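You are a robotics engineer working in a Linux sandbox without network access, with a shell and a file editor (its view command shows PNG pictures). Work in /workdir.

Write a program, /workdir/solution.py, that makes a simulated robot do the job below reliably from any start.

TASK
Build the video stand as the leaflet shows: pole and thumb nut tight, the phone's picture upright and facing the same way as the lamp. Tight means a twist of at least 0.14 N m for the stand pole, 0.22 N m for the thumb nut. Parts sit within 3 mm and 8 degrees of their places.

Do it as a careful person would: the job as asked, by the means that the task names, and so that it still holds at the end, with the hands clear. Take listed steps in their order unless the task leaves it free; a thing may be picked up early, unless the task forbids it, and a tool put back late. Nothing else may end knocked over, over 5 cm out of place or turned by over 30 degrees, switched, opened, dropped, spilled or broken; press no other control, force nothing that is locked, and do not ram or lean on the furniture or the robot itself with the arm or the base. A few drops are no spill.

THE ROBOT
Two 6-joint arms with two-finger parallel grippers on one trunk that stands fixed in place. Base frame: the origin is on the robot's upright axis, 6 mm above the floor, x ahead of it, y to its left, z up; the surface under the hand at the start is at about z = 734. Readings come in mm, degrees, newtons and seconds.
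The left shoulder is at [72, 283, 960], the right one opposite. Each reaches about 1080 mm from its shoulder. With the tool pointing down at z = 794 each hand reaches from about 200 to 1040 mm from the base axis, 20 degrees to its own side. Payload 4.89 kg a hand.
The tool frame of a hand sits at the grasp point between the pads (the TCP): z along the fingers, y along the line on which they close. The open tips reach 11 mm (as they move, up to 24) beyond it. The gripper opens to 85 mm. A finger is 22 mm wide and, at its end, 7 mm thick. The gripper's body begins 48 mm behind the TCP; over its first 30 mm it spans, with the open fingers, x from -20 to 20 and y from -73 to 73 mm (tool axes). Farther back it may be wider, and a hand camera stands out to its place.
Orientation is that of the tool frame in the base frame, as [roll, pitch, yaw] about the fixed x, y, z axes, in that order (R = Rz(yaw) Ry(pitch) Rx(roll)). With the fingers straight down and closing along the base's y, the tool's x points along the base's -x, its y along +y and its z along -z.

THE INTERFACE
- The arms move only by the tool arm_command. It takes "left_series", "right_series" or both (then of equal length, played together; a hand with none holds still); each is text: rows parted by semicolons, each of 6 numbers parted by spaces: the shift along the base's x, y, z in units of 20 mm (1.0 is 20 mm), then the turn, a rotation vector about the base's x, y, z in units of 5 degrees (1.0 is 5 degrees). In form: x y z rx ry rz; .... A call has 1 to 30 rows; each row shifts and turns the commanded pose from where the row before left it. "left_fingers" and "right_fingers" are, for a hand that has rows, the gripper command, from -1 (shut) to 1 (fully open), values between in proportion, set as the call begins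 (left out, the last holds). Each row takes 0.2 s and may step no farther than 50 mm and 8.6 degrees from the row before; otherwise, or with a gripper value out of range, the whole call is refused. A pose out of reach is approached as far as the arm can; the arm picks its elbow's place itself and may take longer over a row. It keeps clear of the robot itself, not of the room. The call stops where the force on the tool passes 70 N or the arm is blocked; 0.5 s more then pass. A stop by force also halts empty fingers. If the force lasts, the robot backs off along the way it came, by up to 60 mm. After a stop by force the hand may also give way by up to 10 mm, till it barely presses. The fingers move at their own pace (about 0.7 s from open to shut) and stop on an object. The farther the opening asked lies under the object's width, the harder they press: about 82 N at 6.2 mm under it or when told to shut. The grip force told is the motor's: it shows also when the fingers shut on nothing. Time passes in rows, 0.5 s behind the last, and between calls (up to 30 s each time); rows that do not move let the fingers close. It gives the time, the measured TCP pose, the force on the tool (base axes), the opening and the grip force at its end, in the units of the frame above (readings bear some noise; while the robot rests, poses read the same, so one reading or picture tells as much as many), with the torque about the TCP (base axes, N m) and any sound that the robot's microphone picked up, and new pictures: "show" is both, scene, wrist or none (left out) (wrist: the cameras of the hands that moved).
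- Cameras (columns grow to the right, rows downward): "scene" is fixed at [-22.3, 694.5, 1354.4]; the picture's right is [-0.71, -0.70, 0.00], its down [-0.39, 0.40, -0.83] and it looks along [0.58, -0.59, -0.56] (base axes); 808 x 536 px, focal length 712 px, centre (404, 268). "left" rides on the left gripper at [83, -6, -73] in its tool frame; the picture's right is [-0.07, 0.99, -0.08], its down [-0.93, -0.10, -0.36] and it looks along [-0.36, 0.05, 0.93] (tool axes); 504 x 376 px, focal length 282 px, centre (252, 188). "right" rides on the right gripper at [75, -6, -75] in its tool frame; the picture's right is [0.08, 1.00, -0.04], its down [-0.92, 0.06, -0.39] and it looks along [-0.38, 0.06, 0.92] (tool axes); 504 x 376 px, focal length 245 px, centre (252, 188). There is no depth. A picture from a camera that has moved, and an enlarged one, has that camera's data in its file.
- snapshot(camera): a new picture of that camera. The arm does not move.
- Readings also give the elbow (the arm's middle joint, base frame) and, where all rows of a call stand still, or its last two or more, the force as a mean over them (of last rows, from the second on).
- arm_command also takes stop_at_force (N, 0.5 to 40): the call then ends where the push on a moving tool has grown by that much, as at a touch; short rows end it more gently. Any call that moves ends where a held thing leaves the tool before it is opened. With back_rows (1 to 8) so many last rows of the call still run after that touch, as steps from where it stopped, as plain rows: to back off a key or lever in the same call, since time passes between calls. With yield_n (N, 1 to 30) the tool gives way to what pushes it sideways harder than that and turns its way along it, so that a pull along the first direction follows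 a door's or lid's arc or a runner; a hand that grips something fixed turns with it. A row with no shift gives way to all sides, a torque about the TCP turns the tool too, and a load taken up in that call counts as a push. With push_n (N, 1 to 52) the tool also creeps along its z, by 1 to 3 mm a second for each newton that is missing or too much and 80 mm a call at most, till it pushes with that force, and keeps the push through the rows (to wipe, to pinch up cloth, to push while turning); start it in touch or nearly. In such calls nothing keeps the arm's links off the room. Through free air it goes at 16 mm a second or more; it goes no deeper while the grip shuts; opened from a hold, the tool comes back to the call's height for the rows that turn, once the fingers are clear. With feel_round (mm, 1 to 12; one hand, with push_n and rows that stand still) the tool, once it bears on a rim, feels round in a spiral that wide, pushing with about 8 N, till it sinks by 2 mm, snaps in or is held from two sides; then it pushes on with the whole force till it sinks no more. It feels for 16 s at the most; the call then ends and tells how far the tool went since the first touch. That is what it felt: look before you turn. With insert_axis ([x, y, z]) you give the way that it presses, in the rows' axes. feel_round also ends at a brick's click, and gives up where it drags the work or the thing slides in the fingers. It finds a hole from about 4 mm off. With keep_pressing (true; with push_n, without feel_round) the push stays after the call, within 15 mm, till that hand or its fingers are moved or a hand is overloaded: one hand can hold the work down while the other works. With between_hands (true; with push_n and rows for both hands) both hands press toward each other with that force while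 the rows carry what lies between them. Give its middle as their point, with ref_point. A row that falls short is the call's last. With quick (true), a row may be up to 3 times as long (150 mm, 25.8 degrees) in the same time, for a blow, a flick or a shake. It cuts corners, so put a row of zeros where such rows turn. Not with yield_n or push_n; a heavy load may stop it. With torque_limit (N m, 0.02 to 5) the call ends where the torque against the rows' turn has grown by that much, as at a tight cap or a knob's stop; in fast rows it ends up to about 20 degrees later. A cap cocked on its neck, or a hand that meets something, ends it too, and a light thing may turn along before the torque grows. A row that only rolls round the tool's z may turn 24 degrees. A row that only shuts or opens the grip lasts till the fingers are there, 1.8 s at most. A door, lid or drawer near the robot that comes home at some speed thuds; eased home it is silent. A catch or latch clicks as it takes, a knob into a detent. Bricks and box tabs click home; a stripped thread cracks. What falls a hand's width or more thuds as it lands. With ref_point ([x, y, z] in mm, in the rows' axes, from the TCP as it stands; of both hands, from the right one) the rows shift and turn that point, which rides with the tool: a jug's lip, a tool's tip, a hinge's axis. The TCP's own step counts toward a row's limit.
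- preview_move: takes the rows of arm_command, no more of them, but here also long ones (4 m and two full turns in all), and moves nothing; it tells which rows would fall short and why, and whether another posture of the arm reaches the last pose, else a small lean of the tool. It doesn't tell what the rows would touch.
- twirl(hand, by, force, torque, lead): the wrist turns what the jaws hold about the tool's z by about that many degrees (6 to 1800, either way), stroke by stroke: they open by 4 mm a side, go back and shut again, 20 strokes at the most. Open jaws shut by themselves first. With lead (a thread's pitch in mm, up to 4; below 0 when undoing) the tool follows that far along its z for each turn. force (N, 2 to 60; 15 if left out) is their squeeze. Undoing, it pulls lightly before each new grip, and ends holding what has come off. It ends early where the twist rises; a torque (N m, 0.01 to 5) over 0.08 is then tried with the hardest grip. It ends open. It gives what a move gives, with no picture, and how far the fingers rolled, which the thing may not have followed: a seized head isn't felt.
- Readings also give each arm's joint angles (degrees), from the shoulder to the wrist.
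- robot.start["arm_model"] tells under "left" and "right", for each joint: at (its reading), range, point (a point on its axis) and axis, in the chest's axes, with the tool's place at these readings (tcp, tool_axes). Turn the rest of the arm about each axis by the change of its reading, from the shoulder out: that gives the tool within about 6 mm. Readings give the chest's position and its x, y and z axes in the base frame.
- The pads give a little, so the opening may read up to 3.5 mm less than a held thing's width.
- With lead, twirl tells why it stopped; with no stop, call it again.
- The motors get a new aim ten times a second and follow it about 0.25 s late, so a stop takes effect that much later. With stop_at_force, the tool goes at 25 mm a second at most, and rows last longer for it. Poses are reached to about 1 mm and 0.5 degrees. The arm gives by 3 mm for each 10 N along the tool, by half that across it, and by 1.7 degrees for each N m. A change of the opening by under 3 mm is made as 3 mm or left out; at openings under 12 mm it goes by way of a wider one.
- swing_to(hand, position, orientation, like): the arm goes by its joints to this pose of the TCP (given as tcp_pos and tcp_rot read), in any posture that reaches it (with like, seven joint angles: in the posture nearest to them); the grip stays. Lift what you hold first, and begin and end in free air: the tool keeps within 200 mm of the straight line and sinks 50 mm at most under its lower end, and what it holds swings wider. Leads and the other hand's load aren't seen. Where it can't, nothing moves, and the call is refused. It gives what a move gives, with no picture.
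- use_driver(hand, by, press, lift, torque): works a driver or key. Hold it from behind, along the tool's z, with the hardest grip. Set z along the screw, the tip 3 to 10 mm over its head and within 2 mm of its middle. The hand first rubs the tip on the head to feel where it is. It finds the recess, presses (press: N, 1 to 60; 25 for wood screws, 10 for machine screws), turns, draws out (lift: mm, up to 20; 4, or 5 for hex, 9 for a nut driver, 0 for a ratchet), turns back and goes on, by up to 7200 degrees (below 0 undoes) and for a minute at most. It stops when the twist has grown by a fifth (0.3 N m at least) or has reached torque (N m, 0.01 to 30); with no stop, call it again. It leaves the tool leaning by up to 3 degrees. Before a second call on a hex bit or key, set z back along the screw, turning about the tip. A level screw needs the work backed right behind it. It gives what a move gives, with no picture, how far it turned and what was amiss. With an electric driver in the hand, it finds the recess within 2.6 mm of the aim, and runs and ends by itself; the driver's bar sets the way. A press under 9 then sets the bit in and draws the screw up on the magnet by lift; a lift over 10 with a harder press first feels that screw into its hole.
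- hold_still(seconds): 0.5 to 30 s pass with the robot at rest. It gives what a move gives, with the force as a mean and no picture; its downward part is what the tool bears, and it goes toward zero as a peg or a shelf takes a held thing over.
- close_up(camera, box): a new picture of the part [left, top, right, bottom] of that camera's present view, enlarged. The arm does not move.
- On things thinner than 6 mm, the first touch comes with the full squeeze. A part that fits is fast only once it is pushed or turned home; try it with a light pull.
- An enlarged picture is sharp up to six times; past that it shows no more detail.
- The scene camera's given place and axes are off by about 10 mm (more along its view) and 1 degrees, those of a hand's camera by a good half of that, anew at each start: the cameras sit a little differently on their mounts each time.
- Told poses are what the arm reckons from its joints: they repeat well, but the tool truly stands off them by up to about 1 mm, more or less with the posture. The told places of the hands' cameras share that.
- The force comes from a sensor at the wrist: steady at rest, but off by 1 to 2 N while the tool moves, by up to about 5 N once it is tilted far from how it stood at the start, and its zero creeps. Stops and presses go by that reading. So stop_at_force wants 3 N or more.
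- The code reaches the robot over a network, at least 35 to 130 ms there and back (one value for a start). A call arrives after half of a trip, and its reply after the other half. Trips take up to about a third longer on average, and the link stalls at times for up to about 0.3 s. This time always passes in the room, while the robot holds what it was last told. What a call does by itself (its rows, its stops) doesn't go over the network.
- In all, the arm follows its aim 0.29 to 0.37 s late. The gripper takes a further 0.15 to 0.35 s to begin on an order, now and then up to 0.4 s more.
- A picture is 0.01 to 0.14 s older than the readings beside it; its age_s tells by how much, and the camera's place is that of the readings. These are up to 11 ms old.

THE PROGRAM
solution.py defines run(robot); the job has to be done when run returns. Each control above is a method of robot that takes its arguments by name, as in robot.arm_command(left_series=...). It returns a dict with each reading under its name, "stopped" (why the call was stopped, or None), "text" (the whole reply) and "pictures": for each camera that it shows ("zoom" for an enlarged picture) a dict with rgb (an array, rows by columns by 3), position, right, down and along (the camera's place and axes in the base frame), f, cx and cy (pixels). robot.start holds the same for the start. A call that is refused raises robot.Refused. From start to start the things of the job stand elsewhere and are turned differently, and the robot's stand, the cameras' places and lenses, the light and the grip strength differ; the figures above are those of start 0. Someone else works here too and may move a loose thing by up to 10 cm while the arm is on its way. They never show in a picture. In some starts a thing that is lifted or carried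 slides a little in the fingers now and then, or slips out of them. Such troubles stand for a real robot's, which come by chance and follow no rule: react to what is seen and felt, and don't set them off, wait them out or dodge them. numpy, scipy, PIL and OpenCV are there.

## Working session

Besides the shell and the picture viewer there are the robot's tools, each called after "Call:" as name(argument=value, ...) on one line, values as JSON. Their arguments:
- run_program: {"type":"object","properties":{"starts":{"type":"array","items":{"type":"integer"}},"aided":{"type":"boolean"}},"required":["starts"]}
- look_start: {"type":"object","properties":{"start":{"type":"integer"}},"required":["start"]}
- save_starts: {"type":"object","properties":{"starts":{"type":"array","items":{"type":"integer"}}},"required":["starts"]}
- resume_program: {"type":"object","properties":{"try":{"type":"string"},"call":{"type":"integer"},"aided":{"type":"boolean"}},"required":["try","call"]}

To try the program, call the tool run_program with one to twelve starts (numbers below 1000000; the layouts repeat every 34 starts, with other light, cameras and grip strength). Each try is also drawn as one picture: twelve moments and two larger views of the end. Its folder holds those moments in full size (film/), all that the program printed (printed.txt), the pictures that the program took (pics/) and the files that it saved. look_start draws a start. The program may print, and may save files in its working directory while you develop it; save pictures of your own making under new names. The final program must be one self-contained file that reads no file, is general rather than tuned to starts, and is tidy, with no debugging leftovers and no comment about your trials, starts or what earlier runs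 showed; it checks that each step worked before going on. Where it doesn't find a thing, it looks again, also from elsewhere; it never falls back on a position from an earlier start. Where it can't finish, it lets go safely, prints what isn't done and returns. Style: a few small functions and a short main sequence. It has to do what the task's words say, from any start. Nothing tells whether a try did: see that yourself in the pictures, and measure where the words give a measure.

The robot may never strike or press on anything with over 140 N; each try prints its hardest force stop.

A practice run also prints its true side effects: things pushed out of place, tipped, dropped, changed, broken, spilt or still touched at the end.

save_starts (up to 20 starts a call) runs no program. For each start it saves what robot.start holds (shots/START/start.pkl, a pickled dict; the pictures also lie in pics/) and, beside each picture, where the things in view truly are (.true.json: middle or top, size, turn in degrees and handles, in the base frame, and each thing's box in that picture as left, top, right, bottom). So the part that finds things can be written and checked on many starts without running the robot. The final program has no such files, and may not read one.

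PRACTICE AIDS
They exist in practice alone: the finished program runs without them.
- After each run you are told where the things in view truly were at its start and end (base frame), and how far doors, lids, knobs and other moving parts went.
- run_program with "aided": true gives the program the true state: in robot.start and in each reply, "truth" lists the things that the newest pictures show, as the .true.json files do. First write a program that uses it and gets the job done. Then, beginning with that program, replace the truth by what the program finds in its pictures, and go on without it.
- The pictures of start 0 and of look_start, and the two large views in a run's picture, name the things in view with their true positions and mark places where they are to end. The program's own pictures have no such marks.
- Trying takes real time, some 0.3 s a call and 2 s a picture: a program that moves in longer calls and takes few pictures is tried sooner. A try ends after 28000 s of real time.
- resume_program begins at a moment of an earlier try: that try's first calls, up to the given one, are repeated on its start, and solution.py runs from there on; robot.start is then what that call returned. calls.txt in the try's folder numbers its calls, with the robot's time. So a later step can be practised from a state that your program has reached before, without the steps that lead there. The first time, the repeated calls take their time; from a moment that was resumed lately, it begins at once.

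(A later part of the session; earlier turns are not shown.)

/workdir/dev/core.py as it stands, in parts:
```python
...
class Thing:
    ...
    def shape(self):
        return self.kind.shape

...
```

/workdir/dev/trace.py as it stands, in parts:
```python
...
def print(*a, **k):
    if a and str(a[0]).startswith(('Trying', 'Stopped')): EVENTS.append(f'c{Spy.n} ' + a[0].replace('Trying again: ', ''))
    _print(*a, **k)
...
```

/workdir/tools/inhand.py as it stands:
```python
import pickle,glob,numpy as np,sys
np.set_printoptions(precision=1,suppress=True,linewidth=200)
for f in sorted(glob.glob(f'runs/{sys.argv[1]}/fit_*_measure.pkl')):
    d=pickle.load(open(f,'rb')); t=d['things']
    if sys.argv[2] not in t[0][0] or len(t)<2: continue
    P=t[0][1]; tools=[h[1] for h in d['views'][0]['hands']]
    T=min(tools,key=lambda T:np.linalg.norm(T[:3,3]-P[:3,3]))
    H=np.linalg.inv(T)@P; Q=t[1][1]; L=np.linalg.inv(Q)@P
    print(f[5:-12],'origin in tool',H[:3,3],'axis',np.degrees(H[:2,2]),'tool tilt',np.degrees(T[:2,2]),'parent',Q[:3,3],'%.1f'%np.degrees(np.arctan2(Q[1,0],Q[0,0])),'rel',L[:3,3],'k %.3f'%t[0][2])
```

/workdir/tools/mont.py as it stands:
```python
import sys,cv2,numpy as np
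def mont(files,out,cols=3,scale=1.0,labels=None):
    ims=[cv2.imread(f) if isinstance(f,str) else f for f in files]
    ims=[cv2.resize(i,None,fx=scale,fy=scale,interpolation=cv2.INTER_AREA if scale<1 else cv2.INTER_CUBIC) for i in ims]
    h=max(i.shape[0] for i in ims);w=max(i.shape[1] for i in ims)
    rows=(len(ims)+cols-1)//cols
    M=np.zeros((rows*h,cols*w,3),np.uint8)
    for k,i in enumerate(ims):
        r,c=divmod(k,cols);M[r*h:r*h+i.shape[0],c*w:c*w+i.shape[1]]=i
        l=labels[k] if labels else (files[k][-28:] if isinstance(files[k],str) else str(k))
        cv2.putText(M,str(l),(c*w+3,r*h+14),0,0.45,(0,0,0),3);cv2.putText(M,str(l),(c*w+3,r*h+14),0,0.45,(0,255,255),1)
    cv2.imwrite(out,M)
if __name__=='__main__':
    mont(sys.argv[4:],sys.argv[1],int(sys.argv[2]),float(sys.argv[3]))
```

```bash
cd /workdir && sed -n 72,87p runs/030_start7/printed.txt | cut -c1-230; grep -v lambda runs/033_start7/printed.txt | cut -c1-200 | head -40; grep -n "^POLE\|^BAR\|^NUT" -A7 src/b_parts.py | cut -c1-200
```

```text
[  789| 122|c253]    fit measure thumb nut 0.53 moved [-0. -0.  0.] [-0.   0.1  1. ] stand pole 0.45 moved [ 0.4 -0.1  0.4] [ 0.  0. -2.]
[  799| 122|c258]    lowered 8.0 d [-0.2 -0.5  8. ] F [1.6, -0.9, 0.6] M [0.31, 0.17, 0.02] open 29.2 93.0
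[  799| 122|c258]    start roll -19 lean 0.6 slack -0.2
[  827| 122|c263]      pull d [-0.3 -0.7 -3.8] F [0.9, -3.0, -7.4] M [-0.48, 0.18, 0.03] open 29.2 93.1
[  830| 122|c264]      pull d [0.4 0.2 0.3] F [-0.3, -1.2, 2.0] M [-0.73, 0.31, -0.03] open 29.2 93.1
[  830| 122|c264]    caught True rise 7.9 roll 155 d [-0.7 -0.2 11.1] F [-0.3, -1.2, 2.0] M [-0.73, 0.31, -0.03] open 29.2 93.1
[  831| 122|c265]    TRUE d pole [533.0, 125.0, 801.0] y4.0 t0 [763.0, 840.0]; mb nut [533.0, 125.0, 845.0] y-142.0 t1 [837.0, 853.0];
[  925| 122|c272]    < twirl ['hand', 'by', 'force', 'torque', 'lead'] fingers rolled: 900.0 | strokes: 6
[ 1013| 122|c273]    < twirl ['hand', 'by', 'force', 'torque', 'lead'] fingers rolled: 900.0 | strokes: 6
[ 1093| 122|c274]    < twirl ['hand', 'by', 'force', 'torque', 'lead'] fingers rolled: 498.0 | strokes: 5 | stopped: the twist at the wrist rose to the torque asked for
[ 1093| 122|c274]    snug roll 61 d [-0.1  1.1  7.8] F [0.8, -0.6, 0.1] M [0.07, 0.1, 0.01] open 41.1 0.3
[ 1094| 122|c275]    TRUE d foot [533.0, 127.0, 759.0] y66.0 t0 [746.0, 772.0]; d pole [533.0, 127.0, 801.0] y2.0 t0 [763.0, 839.0]; ss bar [515.0, 121.0, 824.0] y-74.0 t0 [818.0, 830.0]; mb nut [533.0, 127.0, 837.0] y65.0 t0 [830
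[ 1118| 122|c287]    tighten True 0.36 push 16 roll 69 d [0.3 0.8 2.3] F [-0.5, -0.2, 5.6] M [0.09, 0.16, 0.23] open 29.6 92.4
[ 1118| 122|c287]    Mz 11 17 24 32 30 34 32 35 37
[ 1118| 122|c288]    TRUE d foot [533.0, 127.0, 759.0] y65.0 t0 [746.0, 772.0]; d pole [533.0, 127.0, 801.0] y0.0 t0 [763.0, 839.0]; ss bar [515.0, 122.0, 824.0] y-75.0 t0 [818.0, 830.0]; mb nut [533.0, 127.0, 837.0] y57.0 t0 [830
[ 1132| 123|c297]    fit locate_bar cross bar 0.43 moved [ 1.   1.6 -0.2] [-0.   0.   1.9]
[  337|   1|c196] ===== thumb nut
[  337|   1|c196] STATE thumb_nut
[  347|   2|c202]    sight thumb nut 2 views [ 0.3 -0.3  0.5  0.   0. ]
[  347|   2|c202] grasp thumb nut left cost 0.2 w 29.0 lean 0/0 err [ 0.3 -0.3  0.5  0.   0. ]
[  353|   2|c206]    fit grasp thumb nut 0.55 moved [-0.5 -0.4  0.9] [ 0.  -0.   0.3]
[  358|   2|c212]    held d [-0.8 -0.1 -0.5] F [0.2, -0.5, 0.3] M [0.1, 0.03, 0.01] open 28.1 93.0
[  368|   3|c217]    fit measure thumb nut 0.66 moved [ 1.8 -0.3 -1.1] [ 0.6 -2.  -4.4] stand pole 0.42 moved [-0.2 -0.4  0.7] [0.  0.  1.1]
[  376|   3|c222]    lowered 10.4 d [-0.2 -0.1 10.5] F [0.3, -0.1, 0.8] M [0.07, 0.05, 0.0] open 28.1 92.8
[  376|   3|c222]    start roll -29 lean 33.4 slack 0.2
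[  383|   3|c224]    < arm_command ['push_n', 'torque_limit'] stopped in row 10 (left hand): the torque grew by the amount asked; the commanded pose is now the measured one
[  387|   3|c226]      pull d [ 0.   0.2 -0.1] F [1.5, -0.5, -0.8] M [0.14, 0.22, 0.02] open 28.1 92.8
[  387|   3|c226]    caught False rise 14.4 roll 7 d [ 8.7 -5.6 13.3] F [1.5, -0.5, -0.8] M [0.14, 0.22, 0.02] open 28.1 92.8
[  387|   3|c227]    TRUE d pole [533.0, 126.0, 801.0] y2.0 t0 [763.0, 839.0]; mb nut [532.0, 126.0, 854.0] y-6.0 t34 [837.0, 871.0];
[  400|   4|c234]    fit measure thumb nut 0.34 moved [ 0.2 -0.1  0.8] [ 0.4 -0.8  0.6] stand pole 0.68 moved [-0.1  0.2 -1. ] [-0.  -0.   0.3]
[  405|   4|c236]    lowered 13.2 d [-0.1 -0.3 13.3] F [0.0, -0.1, 0.3] M [0.08, -0.01, 0.02] open 28.1 92.7
[  413|   5|c243]    fit measure thumb nut 0.34 moved [-0.1  0.2  0.1] [-0.1  0.3 -0.1] stand pole 0.68 moved [ 0.1  0.1 -0.2] [-0.  -0.  -0.5]
[  423|   5|c248]    lowered 14.4 d [ 0.3  0.4 14.5] F [3.0, 0.4, 1.7] M [0.16, 0.12, -0.04] open 28.1 92.4
[  433|   5|c255]    fit measure thumb nut 0.36 moved [ 0.1  0.2 -0. ] [ 0.3 -0.7  0.3] stand pole 0.67 moved [-0.1  0.  -0.1] [-0.  -0.   0.2]
[  438|   5|c257]    lowered 14.8 d [-2.2 -0.4 14.7] F [0.5, -0.2, 0.6] M [0.1, 0.05, -0.01] open 28.1 93.1
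[  446|   6|c264]    fit measure thumb nut 0.29 moved [ 0.1  0.1 -0.3] [ 0.2 -0.5 -1.3] stand pole 0.64 moved [-0.  -0.1  0.3] [-0.  -0.   0.5]
[  455|   6|c269]    lowered 14.1 d [ 0.1 -0.1 14.1] F [0.2, -0.2, 0.5] M [0.05, 0.07, 0.02] open 28.1 92.5
[  463|   7|c276]    fit measure thumb nut 0.31 moved [ 0.1 -0.1 -0. ] [ 0.1 -0.2 -0.4] stand pole 0.69 moved [0.2 0.  0. ] [-0.  -0.  -0.4]
[  469|   7|c279]    lowered 14.4 d [ 0.1  0.  14.4] F [0.9, -0.3, 0.0] M [0.06, 0.14, -0.01] open 28.1 93.0
Trying again: the thumb nut did not go in.
[  471|   7|c280] set_down thumb nut [537.5   8.7 746.1] tilt 0
[  479|   7|c286]    fit measure thumb nut 0.35 moved [ 0.1  0.1 -0.1] [ 0.  -0.2 -0.1]
[  487|   7|c291]    lowered 5.1 d [1.  0.1 5.1] F [1.0, -0.4, 0.1] M [0.11, 0.13, -0.01] open 28.1 92.5
[  499|   8|c300]    sight stand foot 2 views [ 0.5 -0.5  1.6  0.   0. ]
[  510|   9|c307]    sight thumb nut 2 views [ 0.6 -0.6  0.8  0.   0. ]
[  511|   9|c307] grasp thumb nut left cost 0.3 w 29.0 lean 0/0 err [ 0.6 -0.6  0.8  0.   0. ]
[  516|  10|c311]    fit grasp thumb nut 0.64 moved [-0.3 -0.1  0.7] [-0.  -0.   1.3]
[  521|  10|c317]    held d [0.  0.3 0.5] F [1.2, -0.6, 0.8] M [0.09, 0.15, 0.01] open 29.2 92.9
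[  533|  10|c324]    fit measure thumb nut 0.61 moved [ 0.1 -0.  -0. ] [-0.1 -0.1  1.1] stand pole 0.44 moved [-0.2 -0.3  0.1] [ 0.  -0.   1.2]
[  541|  10|c329]    lowered 8.3 d [-0.5  0.1  8.3] F [-0.3, 0.4, -0.4] M [-0.04, 0.0, 0.02] open 29.2 92.6
[  541|  10|c329]    start roll 24 lean 0.7 slack -0.6
[  566|  11|c334]      pull d [ 1.6 -0.4 -3.1] F [0.6, -0.1, -10.2] M [0.01, 0.08, 0.0] open 29.2 92.6
[  568|  11|c335]      pull d [ 1.4 -0.2  0. ] F [-0.4, 0.3, -0.6] M [-0.02, 0.09, -0.01] open 29.2 92.9
[  568|  11|c335]    caught True rise 7.8 roll 155 d [1.1 0.2 8.7] F [-0.4, 0.3, -0.6] M [-0.02, 0.09, -0.01] open 29.2 92.9
[  569|  11|c336]    TRUE d pole [534.0, 126.0, 801.0] y25.0 t0 [763.0, 839.0]; mb nut [534.0, 126.0, 845.0] y-94.0 t0 [837.0, 852.0];
[  641|  11|c341]    < twirl ['hand', 'by', 'force', 'torque', 'lead'] fingers rolled: 900.0 | strokes: 6
8:BAR_SOCKETS = (-105, 0), (105, 0), (0, -48)
9-BOARD_SOCKETS = (-268, 90), (-178, 90), (-228, 5), (168, 5), (230, 5)
10-
11-
12-@dataclass(frozen=True)
13-class Grip:
14-    point: tuple            # lies between the pads
15-    width: float
--
53:POLE = Kind(Shape(
54-    (DARK, rod((13.1, 22), (13.1, 50))), (PALE, rod((13, 0), (13, 22))), (PALE, rod((13, 50), (13, 58), (12, 59))),
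55-    (ANY, rod((4, 59), (4, 80), (3, 81)))), ROUND, ((0, 0), (90, 0)),
56-    (Grip((0, 0, 38), 26, ALL_ROUND, (12, 6, 2), squeeze=26),), depth=10, torque=0.14)
57:BAR = Kind(Shape(
58-    (DARK, rounded(123, (0, 12), (-16, 16), 6)[:, [0, 2, 1]]), (DARK, box(10, (-38, -16), (0, 12))),
59-    (ANY, box(10, (-58, -38), (0, 12))), (ANY, spot(4.2, 12)),
60-    *[(ANY, patch(half, half, 12, at)) for at in BAR_SOCKETS for half in (10, 7.2)]),
61-    grips=tuple(Grip((x, 0, 6), 32, (90,), (4,)) for x in (26, -26, 45, -45)), depth=22)
62:NUT = Kind(Shape(
63-    (RED, rod((15.9, 4), (15.9, 16))), (RED, rod((10, 0), (10, 4))), (ANY, spot(4.3, 16))), ROUND, (*ON_ANY_SIDE, (28, 0)),
64-    (Grip((0, 0, 10), 31, ALL_ROUND, (5, 3, 1), squeeze=31),), depth=10, torque=0.22, twins=(X * 180,))
65-RISER = Kind(Shape(
66-    (BLUE, box(10, 10, (11, 39.5))), (BLUE, PEG), (ANY, patch(7.25, 7.25, 39.5))), 90, ON_ANY_SIDE,
67-    (Grip((0, 0, 28), 20, (0, 90), (10, 5, 1)),), depth=11)
68-CRADLE = Kind(Shape(
69-    (DARK, box(70.4, 8.55, (11, 31.6))), (DARK, PEG), (DARK, patch(67.8, 6, 31.6))), 180, (*ON_ANY_SIDE, (50, 0), (0, 9)),
```

```bash
cd /workdir && for r in 026_start21 028_start21 026_start1 028_start1 029_start1; do echo == $r; grep "lowered\|start roll\|caught\|started\|twirl\|snug\|TRUE\|===== cross\|===== lamp" runs/$r/printed.txt | sed '/===== lamp/q' | sed 's/ t0 \[[0-9., ]*\]//g; s/\.0//g; s/\[.hand.*lead.\]//; s/ F \[.*//; s/^\[[ 0-9]*|[ 0-9]*|//; s/ss bar[^;]*;//; s/| stopped.*/STOP/' | cut -c1-130 | head -34; done
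```

```text
== 026_start21
c96]    lowered 1.6 d [-0.6 -0.3  1.6]
c127]    lowered 4.5 d [-0.3  0.2  4.5]
c131]    < twirl  fingers rolled: 970 | strokes: 6
c132]    < twirl  fingers rolled: 104 | strokes: 3 STOP
c132]    snug roll 35 d [0.2 0.3 1.9]
c133]    TRUE d foot [513, 40, 774] y-113; d pole [513, 40, 818] y113;  mb nut [635, 194, 759] y-109 t24 [743, 774];
c148]    TRUE d foot [513, 40, 774] y-113; d pole [513, 40, 818] y103;  mb nut [635, 194, 759] y-109 t24 [743, 774];
c163] ===== cross bar
c252]    lowered 21.7 d [-0.1 -0.6 21.6]
c264]    lowered 0.8 d [-0.6  0.1  0.7]
c298]    lowered 8.1 d [-0.9  0.1  8.1]
c302]    < twirl  fingers rolled: 970 | strokes: 6
c303]    < twirl  fingers rolled: 900 | strokes: 6
c304]    < twirl  fingers rolled: 304 | strokes: 4 STOP
c304]    snug roll 66 d [-0.4  0.1  1.6]
c305]    TRUE d foot [513, 40, 774] y-114; d pole [513, 40, 818] y116;  mb nut [513, 40, 856] y95;
c340]    TRUE d foot [513, 40, 774] y-114; d pole [513, 40, 818] y102;  mb nut [513, 40, 856] y80;
c355] ===== lamp's riser
== 028_start21
c94]    lowered 1.4 d [-0.2  0.2  1.5]
c123]    lowered 4.2 d [-0.8  0.4  4.1]
c124]    start roll -15 lean 1
c131]    started rise 3.9 roll 154 d [-0.4  0.7  4. ]
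c132]    TRUE d foot [512, 41, 774] y-113; d pole [512, 41, 821] y51;
c133]    < twirl  fingers rolled: 900 | strokes: 6
c134]    < twirl  fingers rolled: 104 | strokes: 3 STOP
c134]    snug roll 33 d [-0.7  0.8  3.3]
c135]    TRUE d foot [512, 41, 774] y-114; d pole [512, 41, 818] y116;  mb nut [635, 194, 759] y-109 t24 [743, 774];
c153]    TRUE d foot [512, 41, 774] y-115; d pole [512, 41, 818] y103;  mb nut [635, 194, 759] y-109 t24 [743, 774];
c168] ===== cross bar
c194]    lowered 0.5 d [-0.  -0.3  0.4]
c225]    lowered 8.4 d [-0.2  0.1  8.4]
c226]    start roll -6 lean 0.5
c233]    started rise 7.6 roll 155 d [-0.   0.5  7.7]
c234]    TRUE d pole [512, 41, 818] y104; mb nut [512, 41, 863] y65;
c235]    < twirl  fingers rolled: 900 | strokes: 6
c236]    < twirl  fingers rolled: 900 | strokes: 6
c237]    < twirl  fingers rolled: 304 | strokes: 4 STOP
c237]    snug roll 62 d [-0.2  0.7  1.4]
c238]    TRUE d foot [512, 41, 774] y-115; d pole [512, 41, 818] y118;  mb nut [512, 41, 856] y99;
c274]    TRUE d foot [513, 41, 774] y-115; d pole [513, 41, 818] y102;  mb nut [513, 41, 856] y83;
c289] ===== lamp's riser
== 026_start1
c99]    lowered 0.9 d [-0.1  0.1  0.9]
c129]    lowered 4.9 d [-0.1 -0.2  4.9]
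c133]    < twirl  fingers rolled: 970 | strokes: 6
c134]    < twirl  fingers rolled: 384 | strokes: 5 STOP
c134]    snug roll 7 d [0.5 0.  2.2]
c135]    TRUE d foot [527, -48, 761] y-105; d pole [527, -48, 803] y116;  mb nut [434, 261, 755] y-11;
c156]    TRUE d foot [527, -48, 761] y-105; d pole [527, -48, 803] y101;  mb nut [434, 261, 755] y-11;
c171] ===== cross bar
c198]    lowered 0.1 d [-0.2 -0.   0.3]
c226]    lowered 9.3 d [-0.3  0.1  9.3]
c237]    lowered 9.3 d [ 0.  -0.2  9.3]
c246]    lowered 9.4 d [-0.7  0.   9.3]
c258]    lowered 9.8 d [-0.4  0.4  9.8]
c267]    lowered 8.5 d [-0.1 -1.   8.5]
c271]    < twirl  fingers rolled: 181 | strokes: 4 STOP
c271]    snug roll 12 d [-3.3  1.4 10.2]
c272]    TRUE d foot [527, -48, 761] y-106; d pole [527, -48, 803] y101;  mb nut [527, -48, 848] y157;
c321]    TRUE d foot [528, -49, 761] y-106; d pole [528, -49, 803] y100;  mb nut [528, -49, 848] y112;
c322]    < twirl  fingers rolled: 114 | strokes: 4 STOP
c322]    snug roll -4 d [-1.6  0.3 -0.5]
c323]    TRUE d foot [528, -49, 761] y-106; d pole [528, -49, 803] y100;  mb nut [528, -49, 847] y-8;
c372]    TRUE d foot [529, -50, 761] y-106; d pole [529, -50, 803] y100;  mb nut [529, -50, 847] y-52;
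c373]    < twirl  fingers rolled: 112 | strokes: 4 STOP
c373]    snug roll -5 d [-0.9 -0.  -1.2]
c374]    TRUE d foot [530, -50, 761] y-107; d pole [530, -50, 803] y100;  mb nut [530, -50, 847] y173;
c423]    TRUE d foot [531, -51, 761] y-107; d pole [531, -51, 803] y99;  mb nut [531, -51, 847] y129;
c424]    < twirl  fingers rolled: 1 | strokes: 2 STOP
c424]    snug roll 48 d [ 0.7 -1.3 -0.7]
c425]    TRUE d foot [531, -51, 761] y-107; d pole [531, -51, 803] y99;  mb nut [531, -51, 847] y120;
c474]    TRUE d foot [533, -52, 761] y-107; d pole [533, -52, 803] y99;  mb nut [533, -52, 847] y75;
c475]    < twirl  fingers rolled: 84 | strokes: 3 STOP
c475]    snug roll 3 d [ 2.4 -1.9 -2.6]
c476]    TRUE d foot [533, -52, 761] y-107; d pole [533, -52, 803] y99;  mb nut [533, -52, 846] y-14;
c508]    TRUE d foot [534, -53, 761] y-107; d pole [534, -53, 803] y99;  mb nut [534, -53, 846] y-42;
== 028_start1
c95]    lowered 1.2 d [ 0.1 -0.   1.2]
c127]    lowered 5 d [-0.3  0.1  5. ]
c128]    start roll -6 lean 0.1
c135]    started rise 4.6 roll 155 d [-0.5  0.1  4.6]
c136]    TRUE d foot [527, -49, 761] y-105; d pole [527, -49, 808] y-38;
c137]    < twirl  fingers rolled: 900 | strokes: 6
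c138]    < twirl  fingers rolled: 384 | strokes: 5 STOP
c138]    snug roll 10 d [-0.3  0.8  1.6]
c139]    TRUE d foot [527, -48, 761] y-108; d pole [527, -48, 803] y106;  mb nut [434, 261, 755] y-11;
c159]    TRUE d foot [528, -48, 761] y-108; d pole [528, -48, 803] y91;  mb nut [434, 261, 755] y-11;
c174] ===== cross bar
c202]    lowered 0.3 d [-0.3  0.1  0.2]
c234]    lowered 8.6 d [ 0.1 -0.3  8.6]
c246]    lowered 8.6 d [-0.8  0.5  8.6]
c258]    lowered 8.5 d [-0.6  0.4  8.5]
c270]    lowered 8.4 d [0.5 0.2 8.4]
c279]    lowered 8.4 d [-0.7  0.1  8.4]
c290]    lowered 8.7 d [-0.1  1.5  8.7]
c300]    lowered 1.7 d [ 0.1 -0.2  1.7]
c406]    lowered 8.4 d [-0.1  0.2  8.4]
c415]    lowered 8.7 d [-0.5  0.3  8.7]
c425]    lowered 8.4 d [-0.7  0.4  8.4]
c437]    lowered 8.2 d [ 0.3 -0.3  8.2]
c446]    lowered 8.3 d [-1.2 -0.8  8.3]
c456]    lowered 8.8 d [0.2 0.9 8.8]
c468]    lowered 1.1 d [-0.5  0.3  1.1]
c503]    lowered 7.9 d [-0.3  0.1  7.9]
c504]    start roll -3 lean 0.4
c511]    started rise 7.7 roll 155 d [ 0.5 -0.7  6.9]
c512]    TRUE d pole [520, -39, 803] y92; mb nut [520, -39, 848] y-166;
c513]    < twirl  fingers rolled: 900 | strokes: 6
c514]    < twirl  fingers rolled: 900 | strokes: 6
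c515]    < twirl  fingers rolled: 542 | strokes: 6 STOP
c515]    snug roll -11 d [-0.2  0.2  1.8]
== 029_start1
c236]    lowered 9.5 d [-0.6 -0.3  9.5]
c236]    start roll -16 lean 0.2
c241]    caught False rise 15.4 roll 155 d [ 1.6  4.6 17.1]
c242]    TRUE d pole [528, -48, 803] y91; mb nut [529, -44, 856] y-176 t2 [848, 864];
c254]    lowered 8.6 d [ 0.4 -0.2  8.6]
c254]    start roll -15 lean 1.5
c260]    caught True rise 8.1 roll 154 d [-0.8  0.9  9.2]
c261]    TRUE d pole [528, -48, 803] y97; mb nut [528, -48, 848] y-165;
c268]    < twirl  fingers rolled: 900 | strokes: 6
c269]    < twirl  fingers rolled: 900 | strokes: 6
c270]    < twirl  fingers rolled: 487 | strokes: 5 STOP
c270]    snug roll 90 d [-0.1  1.2  2.2]
c271]    TRUE d foot [528, -48, 761] y-108; d pole [528, -48, 803] y94;  mb nut [528, -48, 840] y21;
c311]    TRUE d foot [529, -48, 761] y-109; d pole [529, -48, 803] y90;  mb nut [529, -48, 840] y0;
EVENTS c242 uncaught c326 Stopped: enough. Not fitted:
```

```bash
cd /workdir
ls runs/033_start7 | grep -v pkl | head -30; grep "c217\]" runs/033_start7/printed.txt | cut -c1-200; python tools/inhand.py 033_start7 nut | cut -c1-200; python -c "
import cv2,glob,numpy as np
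fs=sorted(glob.glob('runs/033_start7/ov_0217*'))[-1:]+sorted(glob.glob('runs/033_start7/ov_0234*'))[-1:]; print(fs)
ims=[cv2.imread(f) for f in fs]; w=1200
cv2.imwrite('view/a.png',np.vstack([cv2.resize(i,(w,int(i.shape[0]*w/i.shape[1]))) for i in ims]))"
```

```text
calls.txt
film
film.png
ov_0206_grasp.jpg
ov_0217_<lambda>.jpg
ov_0217_measure.jpg
ov_0234_<lambda>.jpg
ov_0234_measure.jpg
ov_0243_<lambda>.jpg
ov_0243_measure.jpg
ov_0255_<lambda>.jpg
ov_0255_measure.jpg
ov_0264_<lambda>.jpg
ov_0264_measure.jpg
ov_0276_<lambda>.jpg
ov_0276_measure.jpg
ov_0286_<lambda>.jpg
ov_0286_measure.jpg
ov_0311_grasp.jpg
ov_0324_<lambda>.jpg
ov_0324_measure.jpg
pics
printed.txt
solution.py
[  367|   3|c217]    fit <lambda> thumb nut 0.63 moved [ 0.7 -0.   0.2] [ 0.1 -0.2  0.2]
[  368|   3|c217]    fit <lambda> thumb nut 0.65 moved [4.8 0.8 6.9] [  9.3 -30.3  -0.1]
[  368|   3|c217]    fit <lambda> thumb nut 0.19 moved [ 7.4  2.2 -7.5] [ 1.6 -5.2  0.1]
[  368|   3|c217]    fit <lambda> thumb nut 0.15 moved [ 9.6  3.2 -7.7] [ 1.6 -5.2  0.4]
[  368|   3|c217]    fit <lambda> thumb nut 0.06 moved [ 6.5  1.7 -5.8] [ 0.6 -2.1 -0.3]
[  368|   3|c217]    fit measure thumb nut 0.66 moved [ 1.8 -0.3 -1.1] [ 0.6 -2.  -4.4] stand pole 0.42 moved [-0.2 -0.4  0.7] [0.  0.  1.1]
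033_start7/fit_0217 origin in tool [-6.4 -1.5 28.8] axis [31.7  2.5] tool tilt [-0.  -0.2] parent [533.2 125.4 764.3] 4.1 rel [ 7.   1.1 99.2] k 0.936
033_start7/fit_0234 origin in tool [-4.8 -1.7 27.3] axis [31.3  2.6] tool tilt [-30.3 -10.7] parent [533.1 125.6 763.3] 4.4 rel [ -0.5  -0.4 105.4] k 0.936
033_start7/fit_0243 origin in tool [-4.5 -1.1 25.8] axis [31.   2.6] tool tilt [-30.3  -9.1] parent [533.2 125.7 763.1] 3.9 rel [ -0.4   0.4 103.3] k 0.936
033_start7/fit_0255 origin in tool [-4.1 -1.2 26.3] axis [29.6  2.6] tool tilt [-30.4  -8.5] parent [533.1 125.7 763. ] 4.1 rel [ -2.8  -0.4 101.2] k 0.936
033_start7/fit_0264 origin in tool [-4.4 -1.1 26.8] axis [30.1  2.6] tool tilt [-28.7  -7.7] parent [533.  125.6 763.3] 4.6 rel [  0.1   0.3 101.5] k 0.936
033_start7/fit_0276 origin in tool [-4.6 -1.6 26.3] axis [31.2  2.6] tool tilt [-29.   -9.1] parent [533.2 125.6 763.3] 4.2 rel [ -0.3  -0.2 102.3] k 0.936
033_start7/fit_0324 origin in tool [-0.7 -0.2 29.5] axis [ 0.6 -0. ] tool tilt [-0.4  0.2] parent [533.3 125.2 763.7] 5.4 rel [ -0.5   0.6 100.3] k 0.936
['runs/033_start7/ov_0217_measure.jpg', 'runs/033_start7/ov_0234_measure.jpg']
```

View /workdir/view/a.png

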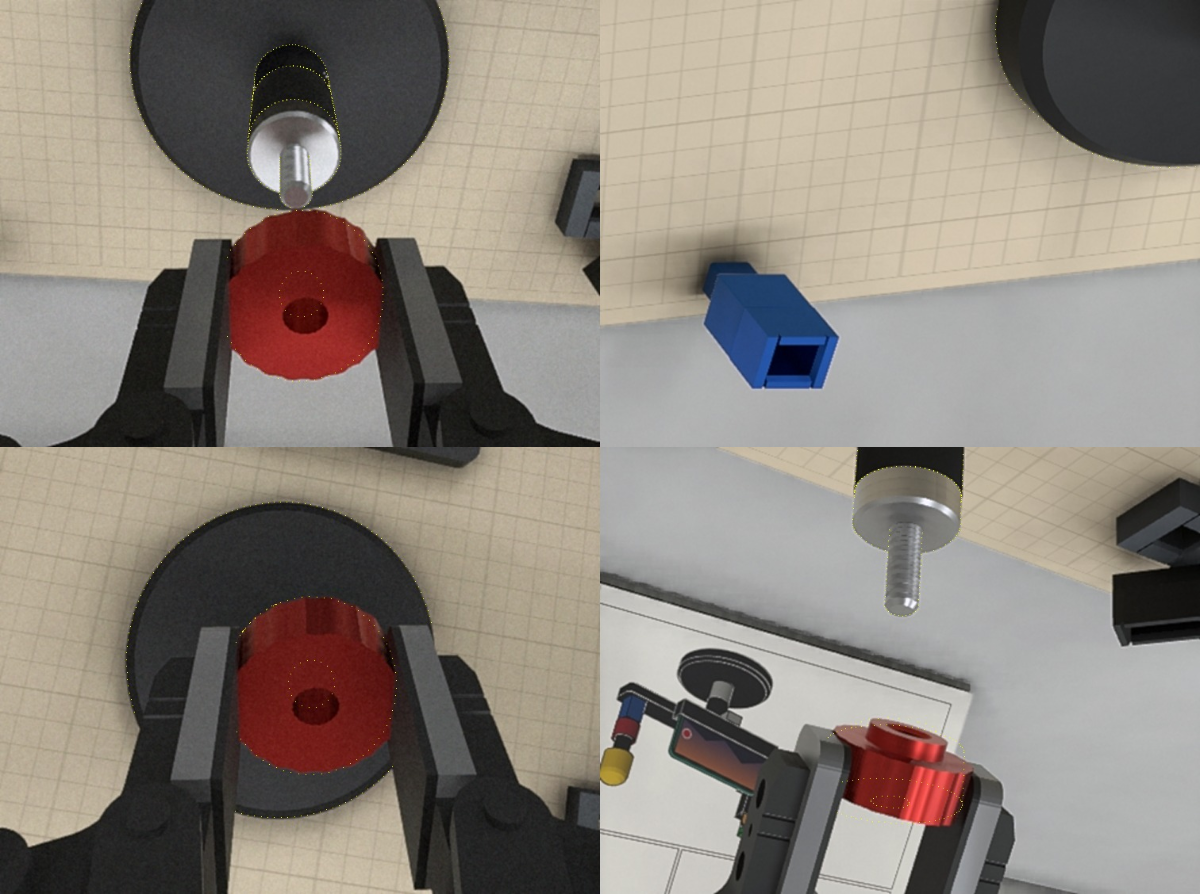

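```bash
cd /workdir && cat src/e_bench.py && sed -n 1,75p src/f_search.py
```

```text
# ---------------------------------------------------------------- moving about and looking

TABLE_ABOUT = 734
DETOURS = (0, 0), (0, 50), (60, 0), (0, 110), (130, 0), (0, 190), (70, 140), (0, 280), (180, 180)     # back and up
CAMERA_SLANT = 25       # between a camera's axis and its tool's


def vantages(arm, target, bearings, slants, distances):
    """Tool poses from which the camera looks at the target along a bearing, slanted from the plumb line."""
    camera = arm.mount @ arm.mount_error
    for distance, slant, bearing, side in product(distances, slants, bearings, (1, -1)):
        tool = pose(turn=Z * (bearing + 90 - 90 * side)) @ pose(turn=Y * (180 + CAMERA_SLANT - side * slant))
        yield pose(target - put(tool @ camera, distance * Z)) @ tool


class Space:
    """The free room among the table, some things and, if given, the other arm."""

    def __init__(self, bench, things, other=None):
        self.bench = bench
        bodies = [(thing.shape, thing.frame) for thing in things] + ([(other.hand, other.tool)] if other else [])
        points = np.vstack([put(frame, shape.cloud) for shape, frame in bodies])
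        self.points = points[bench.height(points) > 1]
        self.tree = KDTree(self.points)
        self.balls = other.links(other.joints) if other else np.zeros((1, 3))

    def beside(self, shape, frame):
        """The least gap between a body and anything that stands on the table."""
        near = self.points[self.tree.query_ball_point(put(frame, shape.middle), shape.radius + 30)]
        return min(shape.gap(put(inv(frame), near)).min(initial=99), shape.gap(put(inv(frame), self.balls)).min() - LINK_RADIUS)

    def under(self, shape, frame):
        return self.bench.height(put(frame, shape.corners)).min()

    def round_hand(self, arm, tool):
        return min(gap(shape, tool @ frame) for shape, frame in arm.bodies for gap in (self.beside, self.under))

    def round_links(self, arm, joints):
        """The least gap round the arm's links, which also keep to the robot's front and the board's surroundings."""
        balls = arm.links(joints)
        gaps = [self.tree.query(balls, distance_upper_bound=200)[0], self.bench.height(balls),
                cdist(balls, self.balls).min(1) - LINK_RADIUS,
                np.maximum(norm(balls[:, :2], axis=1) - 110, balls[:, 2] - arm.chest[2, 3] - 60)]
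        if self.bench.board.pose is not None:
            local = put(inv(self.bench.board.pose), balls)
            gaps += [BOARD_HALF[0] + 380 - np.abs(local[:, 0]), BOARD_HALF[1] + 350 - local[:, 1]]
        return np.min(gaps) - LINK_RADIUS


class Bench:
    """The robot and what it knows of the things before it."""

    def __init__(self, robot):
        self.robot = robot
        self.arms = [Arm(robot, "left"), Arm(robot, "right")]
        self.board, self.leaflet, self.parts = Thing("work board", BOARD), Thing("leaflet", LEAFLET), kit()

    def other(self, arm):
        return self.arms[arm is self.arms[0]]

    def things(self, *but):
        """The things whose places are known."""
        return [thing for thing in (self.board, self.leaflet, *self.parts) if thing.pose is not None and thing not in but]

    def stand(self, first):
        """All that is built so far, beginning with this part of it."""
        return [first] + [part for part in self.parts if part.fitted and part is not first]

    def height(self, points):
        """How high each point is over the board or the table."""
        if self.board.pose is None:
            return points[..., 2] - TABLE_ABOUT - BOARD_TOP
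        local = put(inv(self.board.frame), points)
        return (local[..., 2] - BOARD_TOP * (np.abs(local[..., :2]) < BOARD_HALF - 0.5).all(-1)) * self.board.size

    def ground(self, points):
        """The places on the board or the table right under the points."""
        return points - self.height(points)[..., None] * Z

    def route(self, arm, goal, other=None):
        """Poses that take the hand to the goal, round whatever is in the way, or None."""
        end = arm.solve(goal)
        if end is None:
            return None
        space = Space(self, self.things(arm.load), other)
        ends = [(tool, space.round_hand(arm, tool)) for tool in (arm.aim, goal)]
        if ends[1][1] < 2 or space.round_links(arm, end) < 15:
            return None

        def wanted(tool):
            return min(25, *(room - 2 + max(0, norm((tool - at)[:3, 3]) - 80) / 5 for at, room in ends))

        def free(stations, least=-np.inf):
            return all(space.round_hand(arm, tool) >= max(least, wanted(tool))
                       for a, b in pairwise(stations) for tool in line(a, b, 25))

        def ways_out(tool, joints):
            outs = [pose(Z * up) @ tool @ pose(-Z * back) for back, up in DETOURS]
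            return [(rank, out, arm.solve(out, joints) if rank else joints) for rank, out in enumerate(outs) if free([tool, out])]
        pairs = sorted(product(ways_out(arm.aim, arm.joints), ways_out(goal, end)), key=lambda pair: pair[0][0] + pair[1][0])
        for least, ((_, rise, first), (_, sink, last)) in product((12, 2), pairs):
            if first is not None and last is not None:
                swing = np.linspace(first, last, int(np.abs(last - first).max() / 3) + 2)
                stations = [rise, *(arm.forward(joints)[0] for joints in swing[1:-1]), sink]
                if all(space.round_links(arm, joints) > 15 for joints in swing[:0:-3]) and free([rise] + stations, least):
                    return line(arm.aim, rise) + in_rows(stations) + line(sink, goal)
        return None

    def travel(self, arm, goals):
        """Takes the hand to the first of the goals that it can get to; an idle arm makes way for it."""
        other = self.other(arm)
        for goal in goals:
            route = self.route(arm, goal, other)
            if not route and not other.busy and self.route(arm, goal):
                route = first_of(self.park(other, [place]) and self.route(arm, goal, other) for place in other.parks)
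            if route:
                arm.follow(route)
                self.settle()
                if arm.near(goal):
                    return True
                arm.barred.append(goal)
        return False

    def go(self, arm, goal):
        if not self.travel(arm, [goal]):
            self.get_clear(arm)
            if not self.travel(arm, [goal]):
                arm.barred.append(goal)
                raise Setback(f"the {arm.side} hand found no way to its goal")

    def get_clear(self, arm):
        """Feels its way up into free air, sideways first if something is above the hand or its load."""
        space = Space(self, self.things(arm.load), self.other(arm))

        def way(shift):
            return [pose(shift) @ arm.aim, pose(shift + 100 * Z) @ arm.aim]

        def worth(shift):
            rooms = [space.round_hand(arm, tool) for a, b in pairwise([arm.aim, *way(shift)]) for tool in line(a, b, 15)]
            return min(15, *rooms) + np.clip(rooms, 0, 25).mean() / 10 - norm(shift) / 100
        shifts = [put(pose(turn=Z * bearing), X * length) for length in (50, 100, 160) for bearing in range(0, 360, 30)]
        for tool in way(max([0 * X, *shifts], key=worth)):
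            if arm.move(tool, step=5, stop_at_force=6):
                break

    def set_fingers(self, arm, opening):
        """Sets the empty hand's opening, rising first where it lacks the room."""
        if abs(opening - arm.opening) > 2:
            if Space(self, self.things(), self.other(arm)).beside(hand_shape(opening), arm.tool) < 2:
                self.park(arm)
            arm.fingers(opening)

    def park(self, arm, places=None):
        route = first_of(self.route(arm, place, self.other(arm)) for place in places or arm.parks)
        if route and not arm.near(route[-1]):
            arm.follow(route + route[-1:])
        return bool(route)

    def settle(self):
        reply = self.robot.hold_still(seconds=0.5)
        for arm in self.arms:
            arm.read(reply)

    def picture(self, arm, centre, half):
        corners = np.r_[centre - half, centre + half].clip(0, np.tile(PICTURE, 2))
        return self.robot.close_up(camera=arm.side, box=corners.tolist())["pictures"]["zoom"]

    def wide_view(self, arm, distance):
        """All that the camera sees, in four enlarged tiles."""
        tiles = [[self.picture(arm, PICTURE * (x, y) / 4, PICTURE / 4) for y in (1, 3)] for x in (1, 3)]
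        image = joined(*(joined(upper["rgb"], lower["rgb"]).swapaxes(0, 1) for upper, lower in tiles)).swapaxes(0, 1)
        if arm.white is None:
            arm.white = colour_cast(image)
        return View(arm, tiles[0][0], image, distance, [(each.hand, each.tool) for each in self.arms])

    def close_view(self, arm, target, span):
        """An enlarged picture of so many mm round the target."""
        local = put(inv(arm.tool @ arm.mount @ arm.mount_error), target)
        half = np.clip(span / local[2] * arm.focal / PICTURE[1], 1 / 6, 1) * PICTURE / 2
        picture = self.picture(arm, np.clip(local[:2] / local[2] * arm.focal + PICTURE / 2, half, PICTURE - half), half)
        return View(arm, picture, picture["rgb"], local[2], [(each.hand, each.tool) for each in self.arms])


# ---------------------------------------------------------------- finding things

LIKELY = 0.25       # the least likeness at which a thing counts as seen
WORK_AREA = (-480, -220), (480, 290)
ROUNDS = (8, 6, 4, 3, 2, 1.5)


def find_board(bench):
    """A first pose of the board, from the beige that the cameras see from high up; gives the views that this took."""
    xs, ys = np.mgrid[100:1000:3, -600:600:3]
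    plane, views = np.dstack([xs, ys, np.full(xs.shape, TABLE_ABOUT + BOARD_TOP)]), []
    for ahead, aside in (580, 180), (430, 220), (700, 300):
        for arm in bench.arms:
            target = np.array([ahead, aside * arm.sign, TABLE_ABOUT])
            bench.travel(arm, vantages(arm, target, (0,), (5, 15), (560, 500, 450)))
            views.append(bench.wide_view(arm, 500))
        beige = sum(view.sample(BEIGE, view.project(plane)).astype(int) for view in views) > 0
        labels = ndimage.label(ndimage.binary_opening(beige, iterations=3))[0]
        sizes = np.bincount(labels[labels > 0], minlength=1)
        centre, sides, yaw = cv2.minAreaRect(plane[sizes[labels] > sizes.max() / 5][:, :2].astype(np.float32))
        if np.allclose(sorted(sides, reverse=True), 2 * BOARD_HALF, rtol=0.2):
            yaw = (yaw + 90 * (sides[0] < sides[1])) % 180 - 180
            bench.board.pose, bench.board.size = pose((*centre, TABLE_ABOUT), Z * yaw), max(sides) / 2 / BOARD_HALF[0]
            return views
    raise Setback("the work board is nowhere to be seen")


def sweep(bench, bearings):
    """Wide views of each half of the board and the table round it."""
    views = []
    for arm in bench.arms:
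        bench.park(bench.other(arm))
        target, distance = put(bench.board.pose, np.array([-200 * arm.sign, 15, 0])), 1.5 * arm.focal
        for bearing in np.multiply(bearings, -arm.sign) + heading(bench.board.pose) + 90:
            if bench.travel(arm, vantages(arm, target, (bearing,), (27, 18, 9), (distance, distance + 50))):
                views.append(bench.wide_view(arm, distance))
    return views


def calibrate(bench, views):
    """Finds the board, the size of the set and how the cameras truly sit on the hands."""
    outline = replace(bench.board, kind=BOARD_OUTLINE)
    fit([[outline]], views, [], (30, 24, 18, 12, 8), calibrate=True)
    bench.board = replace(outline, kind=BOARD)
    fit([[bench.board]], views, [], (8, 6, 6, 4, 4, 3, 2, 1.5), calibrate=True)
    for part in bench.parts:
        part.size = bench.board.size


def grid_over(bench, low, high):
    """Points over a stretch of the table, given by two corners in the board's frame."""
    points = np.moveaxis(np.mgrid[low[0]:high[0]:3, low[1]:high[1]:3, 0:1], 0, -1)
    return bench.ground(put(bench.board.pose, points)) + np.arange(3, 72, 3)[:, None] * Z


def settled(bench, guess, views):
    """The guess fitted to the pictures, in its tilt unless another is clearly better, with its likeness."""
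    free, others = replace(guess), bench.things()
    return best_first([(fit([[guess]], views, others, ROUNDS, level=[guess])[0], guess),
                       (fit([[free]], views, others, ROUNDS[:3] + ROUNDS)[0] - 0.04, free)])[0]


def rough_match(bench, thing, blob, views):
    """The quick score of the thing in the blob, with the best guesses at its pose and the views that show it."""
    middle = blob.mean(0)
    views = [view for view in views if view.shows(middle[None], [])[0]]
    views = sorted(views, key=lambda view: norm(view.eye - middle) / view.focal)[:5]
    places = thinned(np.unique(bench.ground(blob).round(), axis=0), 500)
    ranked = best_first(guess for tilt in thing.kind.rests for guess in guesses(thing, tilt, views, places))
    return ranked[0][0] / (len(views) + 1), [guess for score, guess in ranked[:4] if score > 0], views


def match(bench, guess, views):
    """The guess fitted to the views, with its likeness; that is less if it floats or is sunk in."""
    score, thing = settled(bench, guess, views)
```

```bash
cd /workdir && sed -n 75,200p src/f_search.py; sed -n 212,219p runs/033_start7/calls.txt; grep -n "c21[2-7]\]" runs/033_start7/printed.txt | grep -v lambda | cut -c1-300; cat dev/off.py | head -40; cat tools/inhand.py
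```

```text
    score, thing = settled(bench, guess, views)
    return score * (1 - 0.3 * ramp(abs(bench.height(put(thing.frame, thing.shape.corners)).min()), 4, 10)), thing


def search(bench, wanted, views, grid):
    """Gives a pose to each missing one of the wanted things that the views show, from the largest to the smallest."""
    wanted = [thing for thing in wanted if thing.pose is None]
    chosen = {colour: coloured(colour, views, grid) for colour in {thing.shape.colours[0] for thing in wanted}}
    for thing in sorted(wanted, key=lambda thing: -thing.shape.radius):
        colour, length = thing.shape.colours[0], extent(thing.shape.hulls[0].points)
        large = [blob for blob in blobs(colour, views, grid, chosen[colour], bench.things()) if extent(blob) > 0.35 * length]
        rough = best_first(rough_match(bench, thing, blob, views) for blob in large[:12])
        found = [match(bench, guess, near) for _, guessed, near in rough[:3] for guess in guessed]
        thing.pose = best_first(found + [(LIKELY, thing)])[0][1].pose


def survey(bench):
    """Finds the board, the leaflet and the parts, looking again from elsewhere while any is missing."""
    views = find_board(bench) + sweep(bench, (0, 90, 180, -90))
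    calibrate(bench, views)
    for bearings in (), (45, -45), (135, -135):
        views += sweep(bench, bearings) if bearings else []
        search(bench, [bench.leaflet], views, grid_over(bench, (-100, 170), (300, 380)))
        search(bench, bench.parts, views, grid_over(bench, *WORK_AREA))
        if all(thing.pose is not None for thing in (bench.leaflet, *bench.parts)):
            break
    fit([[thing] for thing in bench.things(bench.leaflet)], views, bench.things(), (3, 2, 1.5), True, level=bench.parts)


def go_and_see(bench, arm, points, eyes, slants, distance):
    """Takes the hand's camera to where it sees most of the points, from another side than those eyes do."""
    middle, other = points.mean(0), bench.other(arm)
    bodies = [(thing.shape, thing.frame) for thing in bench.things()
              if thing.shape.gap(put(inv(thing.frame), points)).max() > 1] + [(other.hand, other.tool)]

    def good(tool):
        eye = (tool @ arm.mount)[:3, 3]
        return (all(45 < angle_between(eye - middle, taken - middle) < 140 for taken in eyes)
                and in_sight(points, eye, bodies).mean() > 0.55)
    bearings = np.multiply((-45, -15, -75, 15, -105, 45, -135, 90, 135, 180), arm.sign)
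    bench.set_fingers(arm, OPEN)
    return bench.travel(arm, filter(good, vantages(arm, middle, bearings, slants, (distance, distance + 90))))


def close_views(bench, thing):
    """Two enlarged views of the thing from different sides, by the nearer hand if it can."""
    views, points, radius = [], put(thing.frame, thinned(thing.shape.cloud, 60)), thing.shape.radius
    for arm in sorted(bench.arms, key=lambda arm: -arm.sign * thing.middle[1]):
        while len(views) < 2 and not arm.busy and go_and_see(
                bench, arm, points, [view.eye for view in views], (50, 30), 170 + radius):
            views.append(bench.close_view(arm, thing.middle, 2 * radius + 40))
    return views


def flipped(thing, turn):
    return replace(thing, pose=turned(thing.pose, thing.pose[:3, :3] @ turn, thing.middle))


def phone_marks(bench, phone, views):
    """How well the phone's faces bear out its pose.

    Its picture has a warm sky over dark hills, and its green back has two lenses in an upper corner.
    """
    def warmth(xs, side, z):
        points, seen = put(phone.frame, np.array([(x, 4.3 * side, z) for x in xs])), []
        for view in views:
            if unit(view.eye - phone.middle) @ phone.pose[:3, 1] * side > 0.2:
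                columns, rows = view.project(points[view.shows(points, bench.things(bench.parts[-1]))]).round().astype(int).T
                seen += [(red - green) / (red + green) for red, green, _ in view.blurred(0.8)[rows, columns] + 10.0]
        return np.mean(seen) if seen else np.nan
    sky, hills = (warmth((-52, -36, 36, 52), -1, z) for z in (50, 14))
    lenses, blank, back = warmth((-52, -36), 1, 50), warmth((-15, 36, 52), 1, 50), warmth((-40, 0, 40), 1, 32)
    return np.nansum([sky, sky - hills, -back, lenses - blank, 0.03 * phone.pose[2, 2]])


def sight(bench, thing):
    """Measures the thing's pose from near by and gives the views; where it isn't there, its place is forgotten."""
    views = close_views(bench, thing)
    score, best = best_first(settled(bench, flipped(thing, turn), views) for turn in (0 * Z, *thing.kind.twins))[0]
    if thing.kind is PHONE:
        best = max((flipped(best, axis * 180) for axis in (0 * Z, Z, X, Y)), key=lambda way: phone_marks(bench, way, views))
    thing.pose = best.pose if score > LIKELY else None
    return views


def locate(bench, thing):
    """Sights the thing; where it is no longer in its place, searches for it from ever new sides and on its seat.

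    The diffuser's ends look alike: where it has toppled, the lower one is that which is nearer to where it stood.
    """
    last = bench.board.pose if thing.pose is None else thing.pose
    for attempt in range(7):
        if attempt == 2 and thing.parent and thing.parent.fitted:
            thing.pose = pose(Z * 3) @ thing.seats()[0]
        if thing.pose is None:
            search(bench, [thing], sweep(bench, np.array([0, 100, -100]) + 25 * attempt), grid_over(bench, *WORK_AREA))
        views = [] if thing.pose is None else sight(bench, thing)
        if thing.pose is not None:
            if thing.kind is DIFFUSER and abs(thing.pose[2, 2]) < 0.7:
                thing.pose = min(thing.pose, flipped(thing, X * 180).pose, key=lambda way: norm((way - last)[:2, 3]))
            return views
    raise Setback(f"the {thing.name} is nowhere to be seen")


def locate_bar(bench, bar):
    """Measures the stand's place and turn by its bar; tells whether that is still about where it was."""
    views, axle = close_views(bench, bar), bar.pose[:3, 3]
    spin = max(range(-80, 81, 2), key=lambda spin: sum(
        view.agreement(replace(bar, pose=turned(bar.pose, Z * spin, axle)), axle[None], axle) for view in views) - abs(spin) / 20)
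    for part in bench.stand(bar):
        part.pose = turned(part.pose, Z * spin, axle)
    return fit([bench.stand(bar)], views, bench.things(), ROUNDS, level=[bar])[0] > LIKELY


def locate_stand(bench):
    """Measures where the foot is by now, with all that is fitted to it."""
    foot, pole, bar, *_ = bench.parts
    if bar.fitted and locate_bar(bench, bar):
        return
    locate(bench, foot)
    for part in bench.stand(foot)[:0:-1]:
        part.pose = pose((pole.seats()[0] - pole.pose)[:3, 3]) @ part.pose
    if bar.fitted:
        locate_bar(bench, bar)
212 444.9 s arm_command
213 446.9 s arm_command
214 449.9 s arm_command
215 450.9 s hold_still
216 451.1 s close_up
217 451.2 s close_up
218 453.4 s arm_command
219 454.4 s arm_command
6:[  358|   2|c212]    held d [-0.8 -0.1 -0.5] F [0.2, -0.5, 0.3] M [0.1, 0.03, 0.01] open 28.1 93.0
12:[  368|   3|c217]    fit measure thumb nut 0.66 moved [ 1.8 -0.3 -1.1] [ 0.6 -2.  -4.4] stand pole 0.42 moved [-0.2 -0.4  0.7] [0.  0.  1.1]
import os; os.environ["OFFLINE"]="1"
import sys,glob; sys.path[:0]=['/workdir/dev','/workdir/tools']
import core
from core import *
from mont import mont
from types import SimpleNamespace as NS
def unpack(b,packed):
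    out=[]
    for p in packed:
        arm=b.arms[p['side']=='right']; arm.white=np.ones(3); arm.mount_error=p['mount_error']
        t=p['told']
        v=View(arm,dict(right=t[:3,0],down=t[:3,1],along=t[:3,2],position=t[:3,3],f=p['focal'],cx=p['centre'][0]+.5,cy=p['centre'][1]+.5),cv2.imdecode(p['png'],1),p['grain']*p['focal'],[(hand_shape(o),f) for o,f in p['hands']])
        out.append(v)
    return out
def survey_of(s):
    f=sorted(glob.glob(f'/workdir/runs/*_start{s}/survey.pkl'))[-1]
    d=pickle.load(open(f,'rb')); b=Bench(NS(start=d['start'])); b.board.pose,b.board.size=d['board']
    return b,unpack(b,d['views']),d['truth']
def calibrated(s):
    b,views,truth=survey_of(s); calibrate(b,views); return b,views,truth
HAVE=sorted({int(f.split('start')[1].split('/')[0]) for f in glob.glob('/workdir/runs/01[1-9]_*/survey.pkl')+glob.glob('/workdir/runs/0[2-9]?_*/survey.pkl')+glob.glob('/workdir/runs/[1-9]??_*/survey.pkl')})
def crops(b,views,p,n=5,r=40,zoom=3):
    out=[]
    for v in sorted([v for v in views if v.shows(p[None],[])[0]],key=lambda v:norm(v.eye-p)/v.focal)[:n]:
        im=overlay(v,b.things(),b.things(),zoom); u=v.project(p)*zoom
        out.append(cv2.getRectSubPix(im,(2*r*zoom,2*r*zoom),(float(u[0]),float(u[1]))))
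    return out+[np.zeros((8,8,3),np.uint8)]*(n-len(out))
def measured(f):
    d=pickle.load(open(f,'rb')); t=d['things']; run=f.rsplit('/',1)[0]
    st=pickle.load(open(sorted(glob.glob(run+'/state_*.pkl'))[0],'rb')); b=Bench(NS(start=st['start']))
    by={x.name:x for x in (b.board,b.leaflet,*b.parts)}
    for n,p,s in d['others']+t: by[n].pose,by[n].size=p,s
    views=unpack(b,d['views']); part=by[t[0][0]]; group=[by[x[0]] for x in t[1:]]
    i=int(np.argmin([norm(h[1][:3,3]-part.middle) for h in views[0].hands]))
    return b,views,part,group,views[0].hands[i][1],i
import pickle,glob,numpy as np,sys
np.set_printoptions(precision=1,suppress=True,linewidth=200)
for f in sorted(glob.glob(f'runs/{sys.argv[1]}/fit_*_measure.pkl')):
    d=pickle.load(open(f,'rb')); t=d['things']
    if sys.argv[2] not in t[0][0] or len(t)<2: continue
    P=t[0][1]; tools=[h[1] for h in d['views'][0]['hands']]
    T=min(tools,key=lambda T:np.linalg.norm(T[:3,3]-P[:3,3]))
    H=np.linalg.inv(T)@P; Q=t[1][1]; L=np.linalg.inv(Q)@P
    print(f[5:-12],'origin in tool',H[:3,3],'axis',np.degrees(H[:2,2]),'tool tilt',np.degrees(T[:2,2]),'parent',Q[:3,3],'%.1f'%np.degrees(np.arctan2(Q[1,0],Q[0,0])),'rel',L[:3,3],'k %.3f'%t[0][2])
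```

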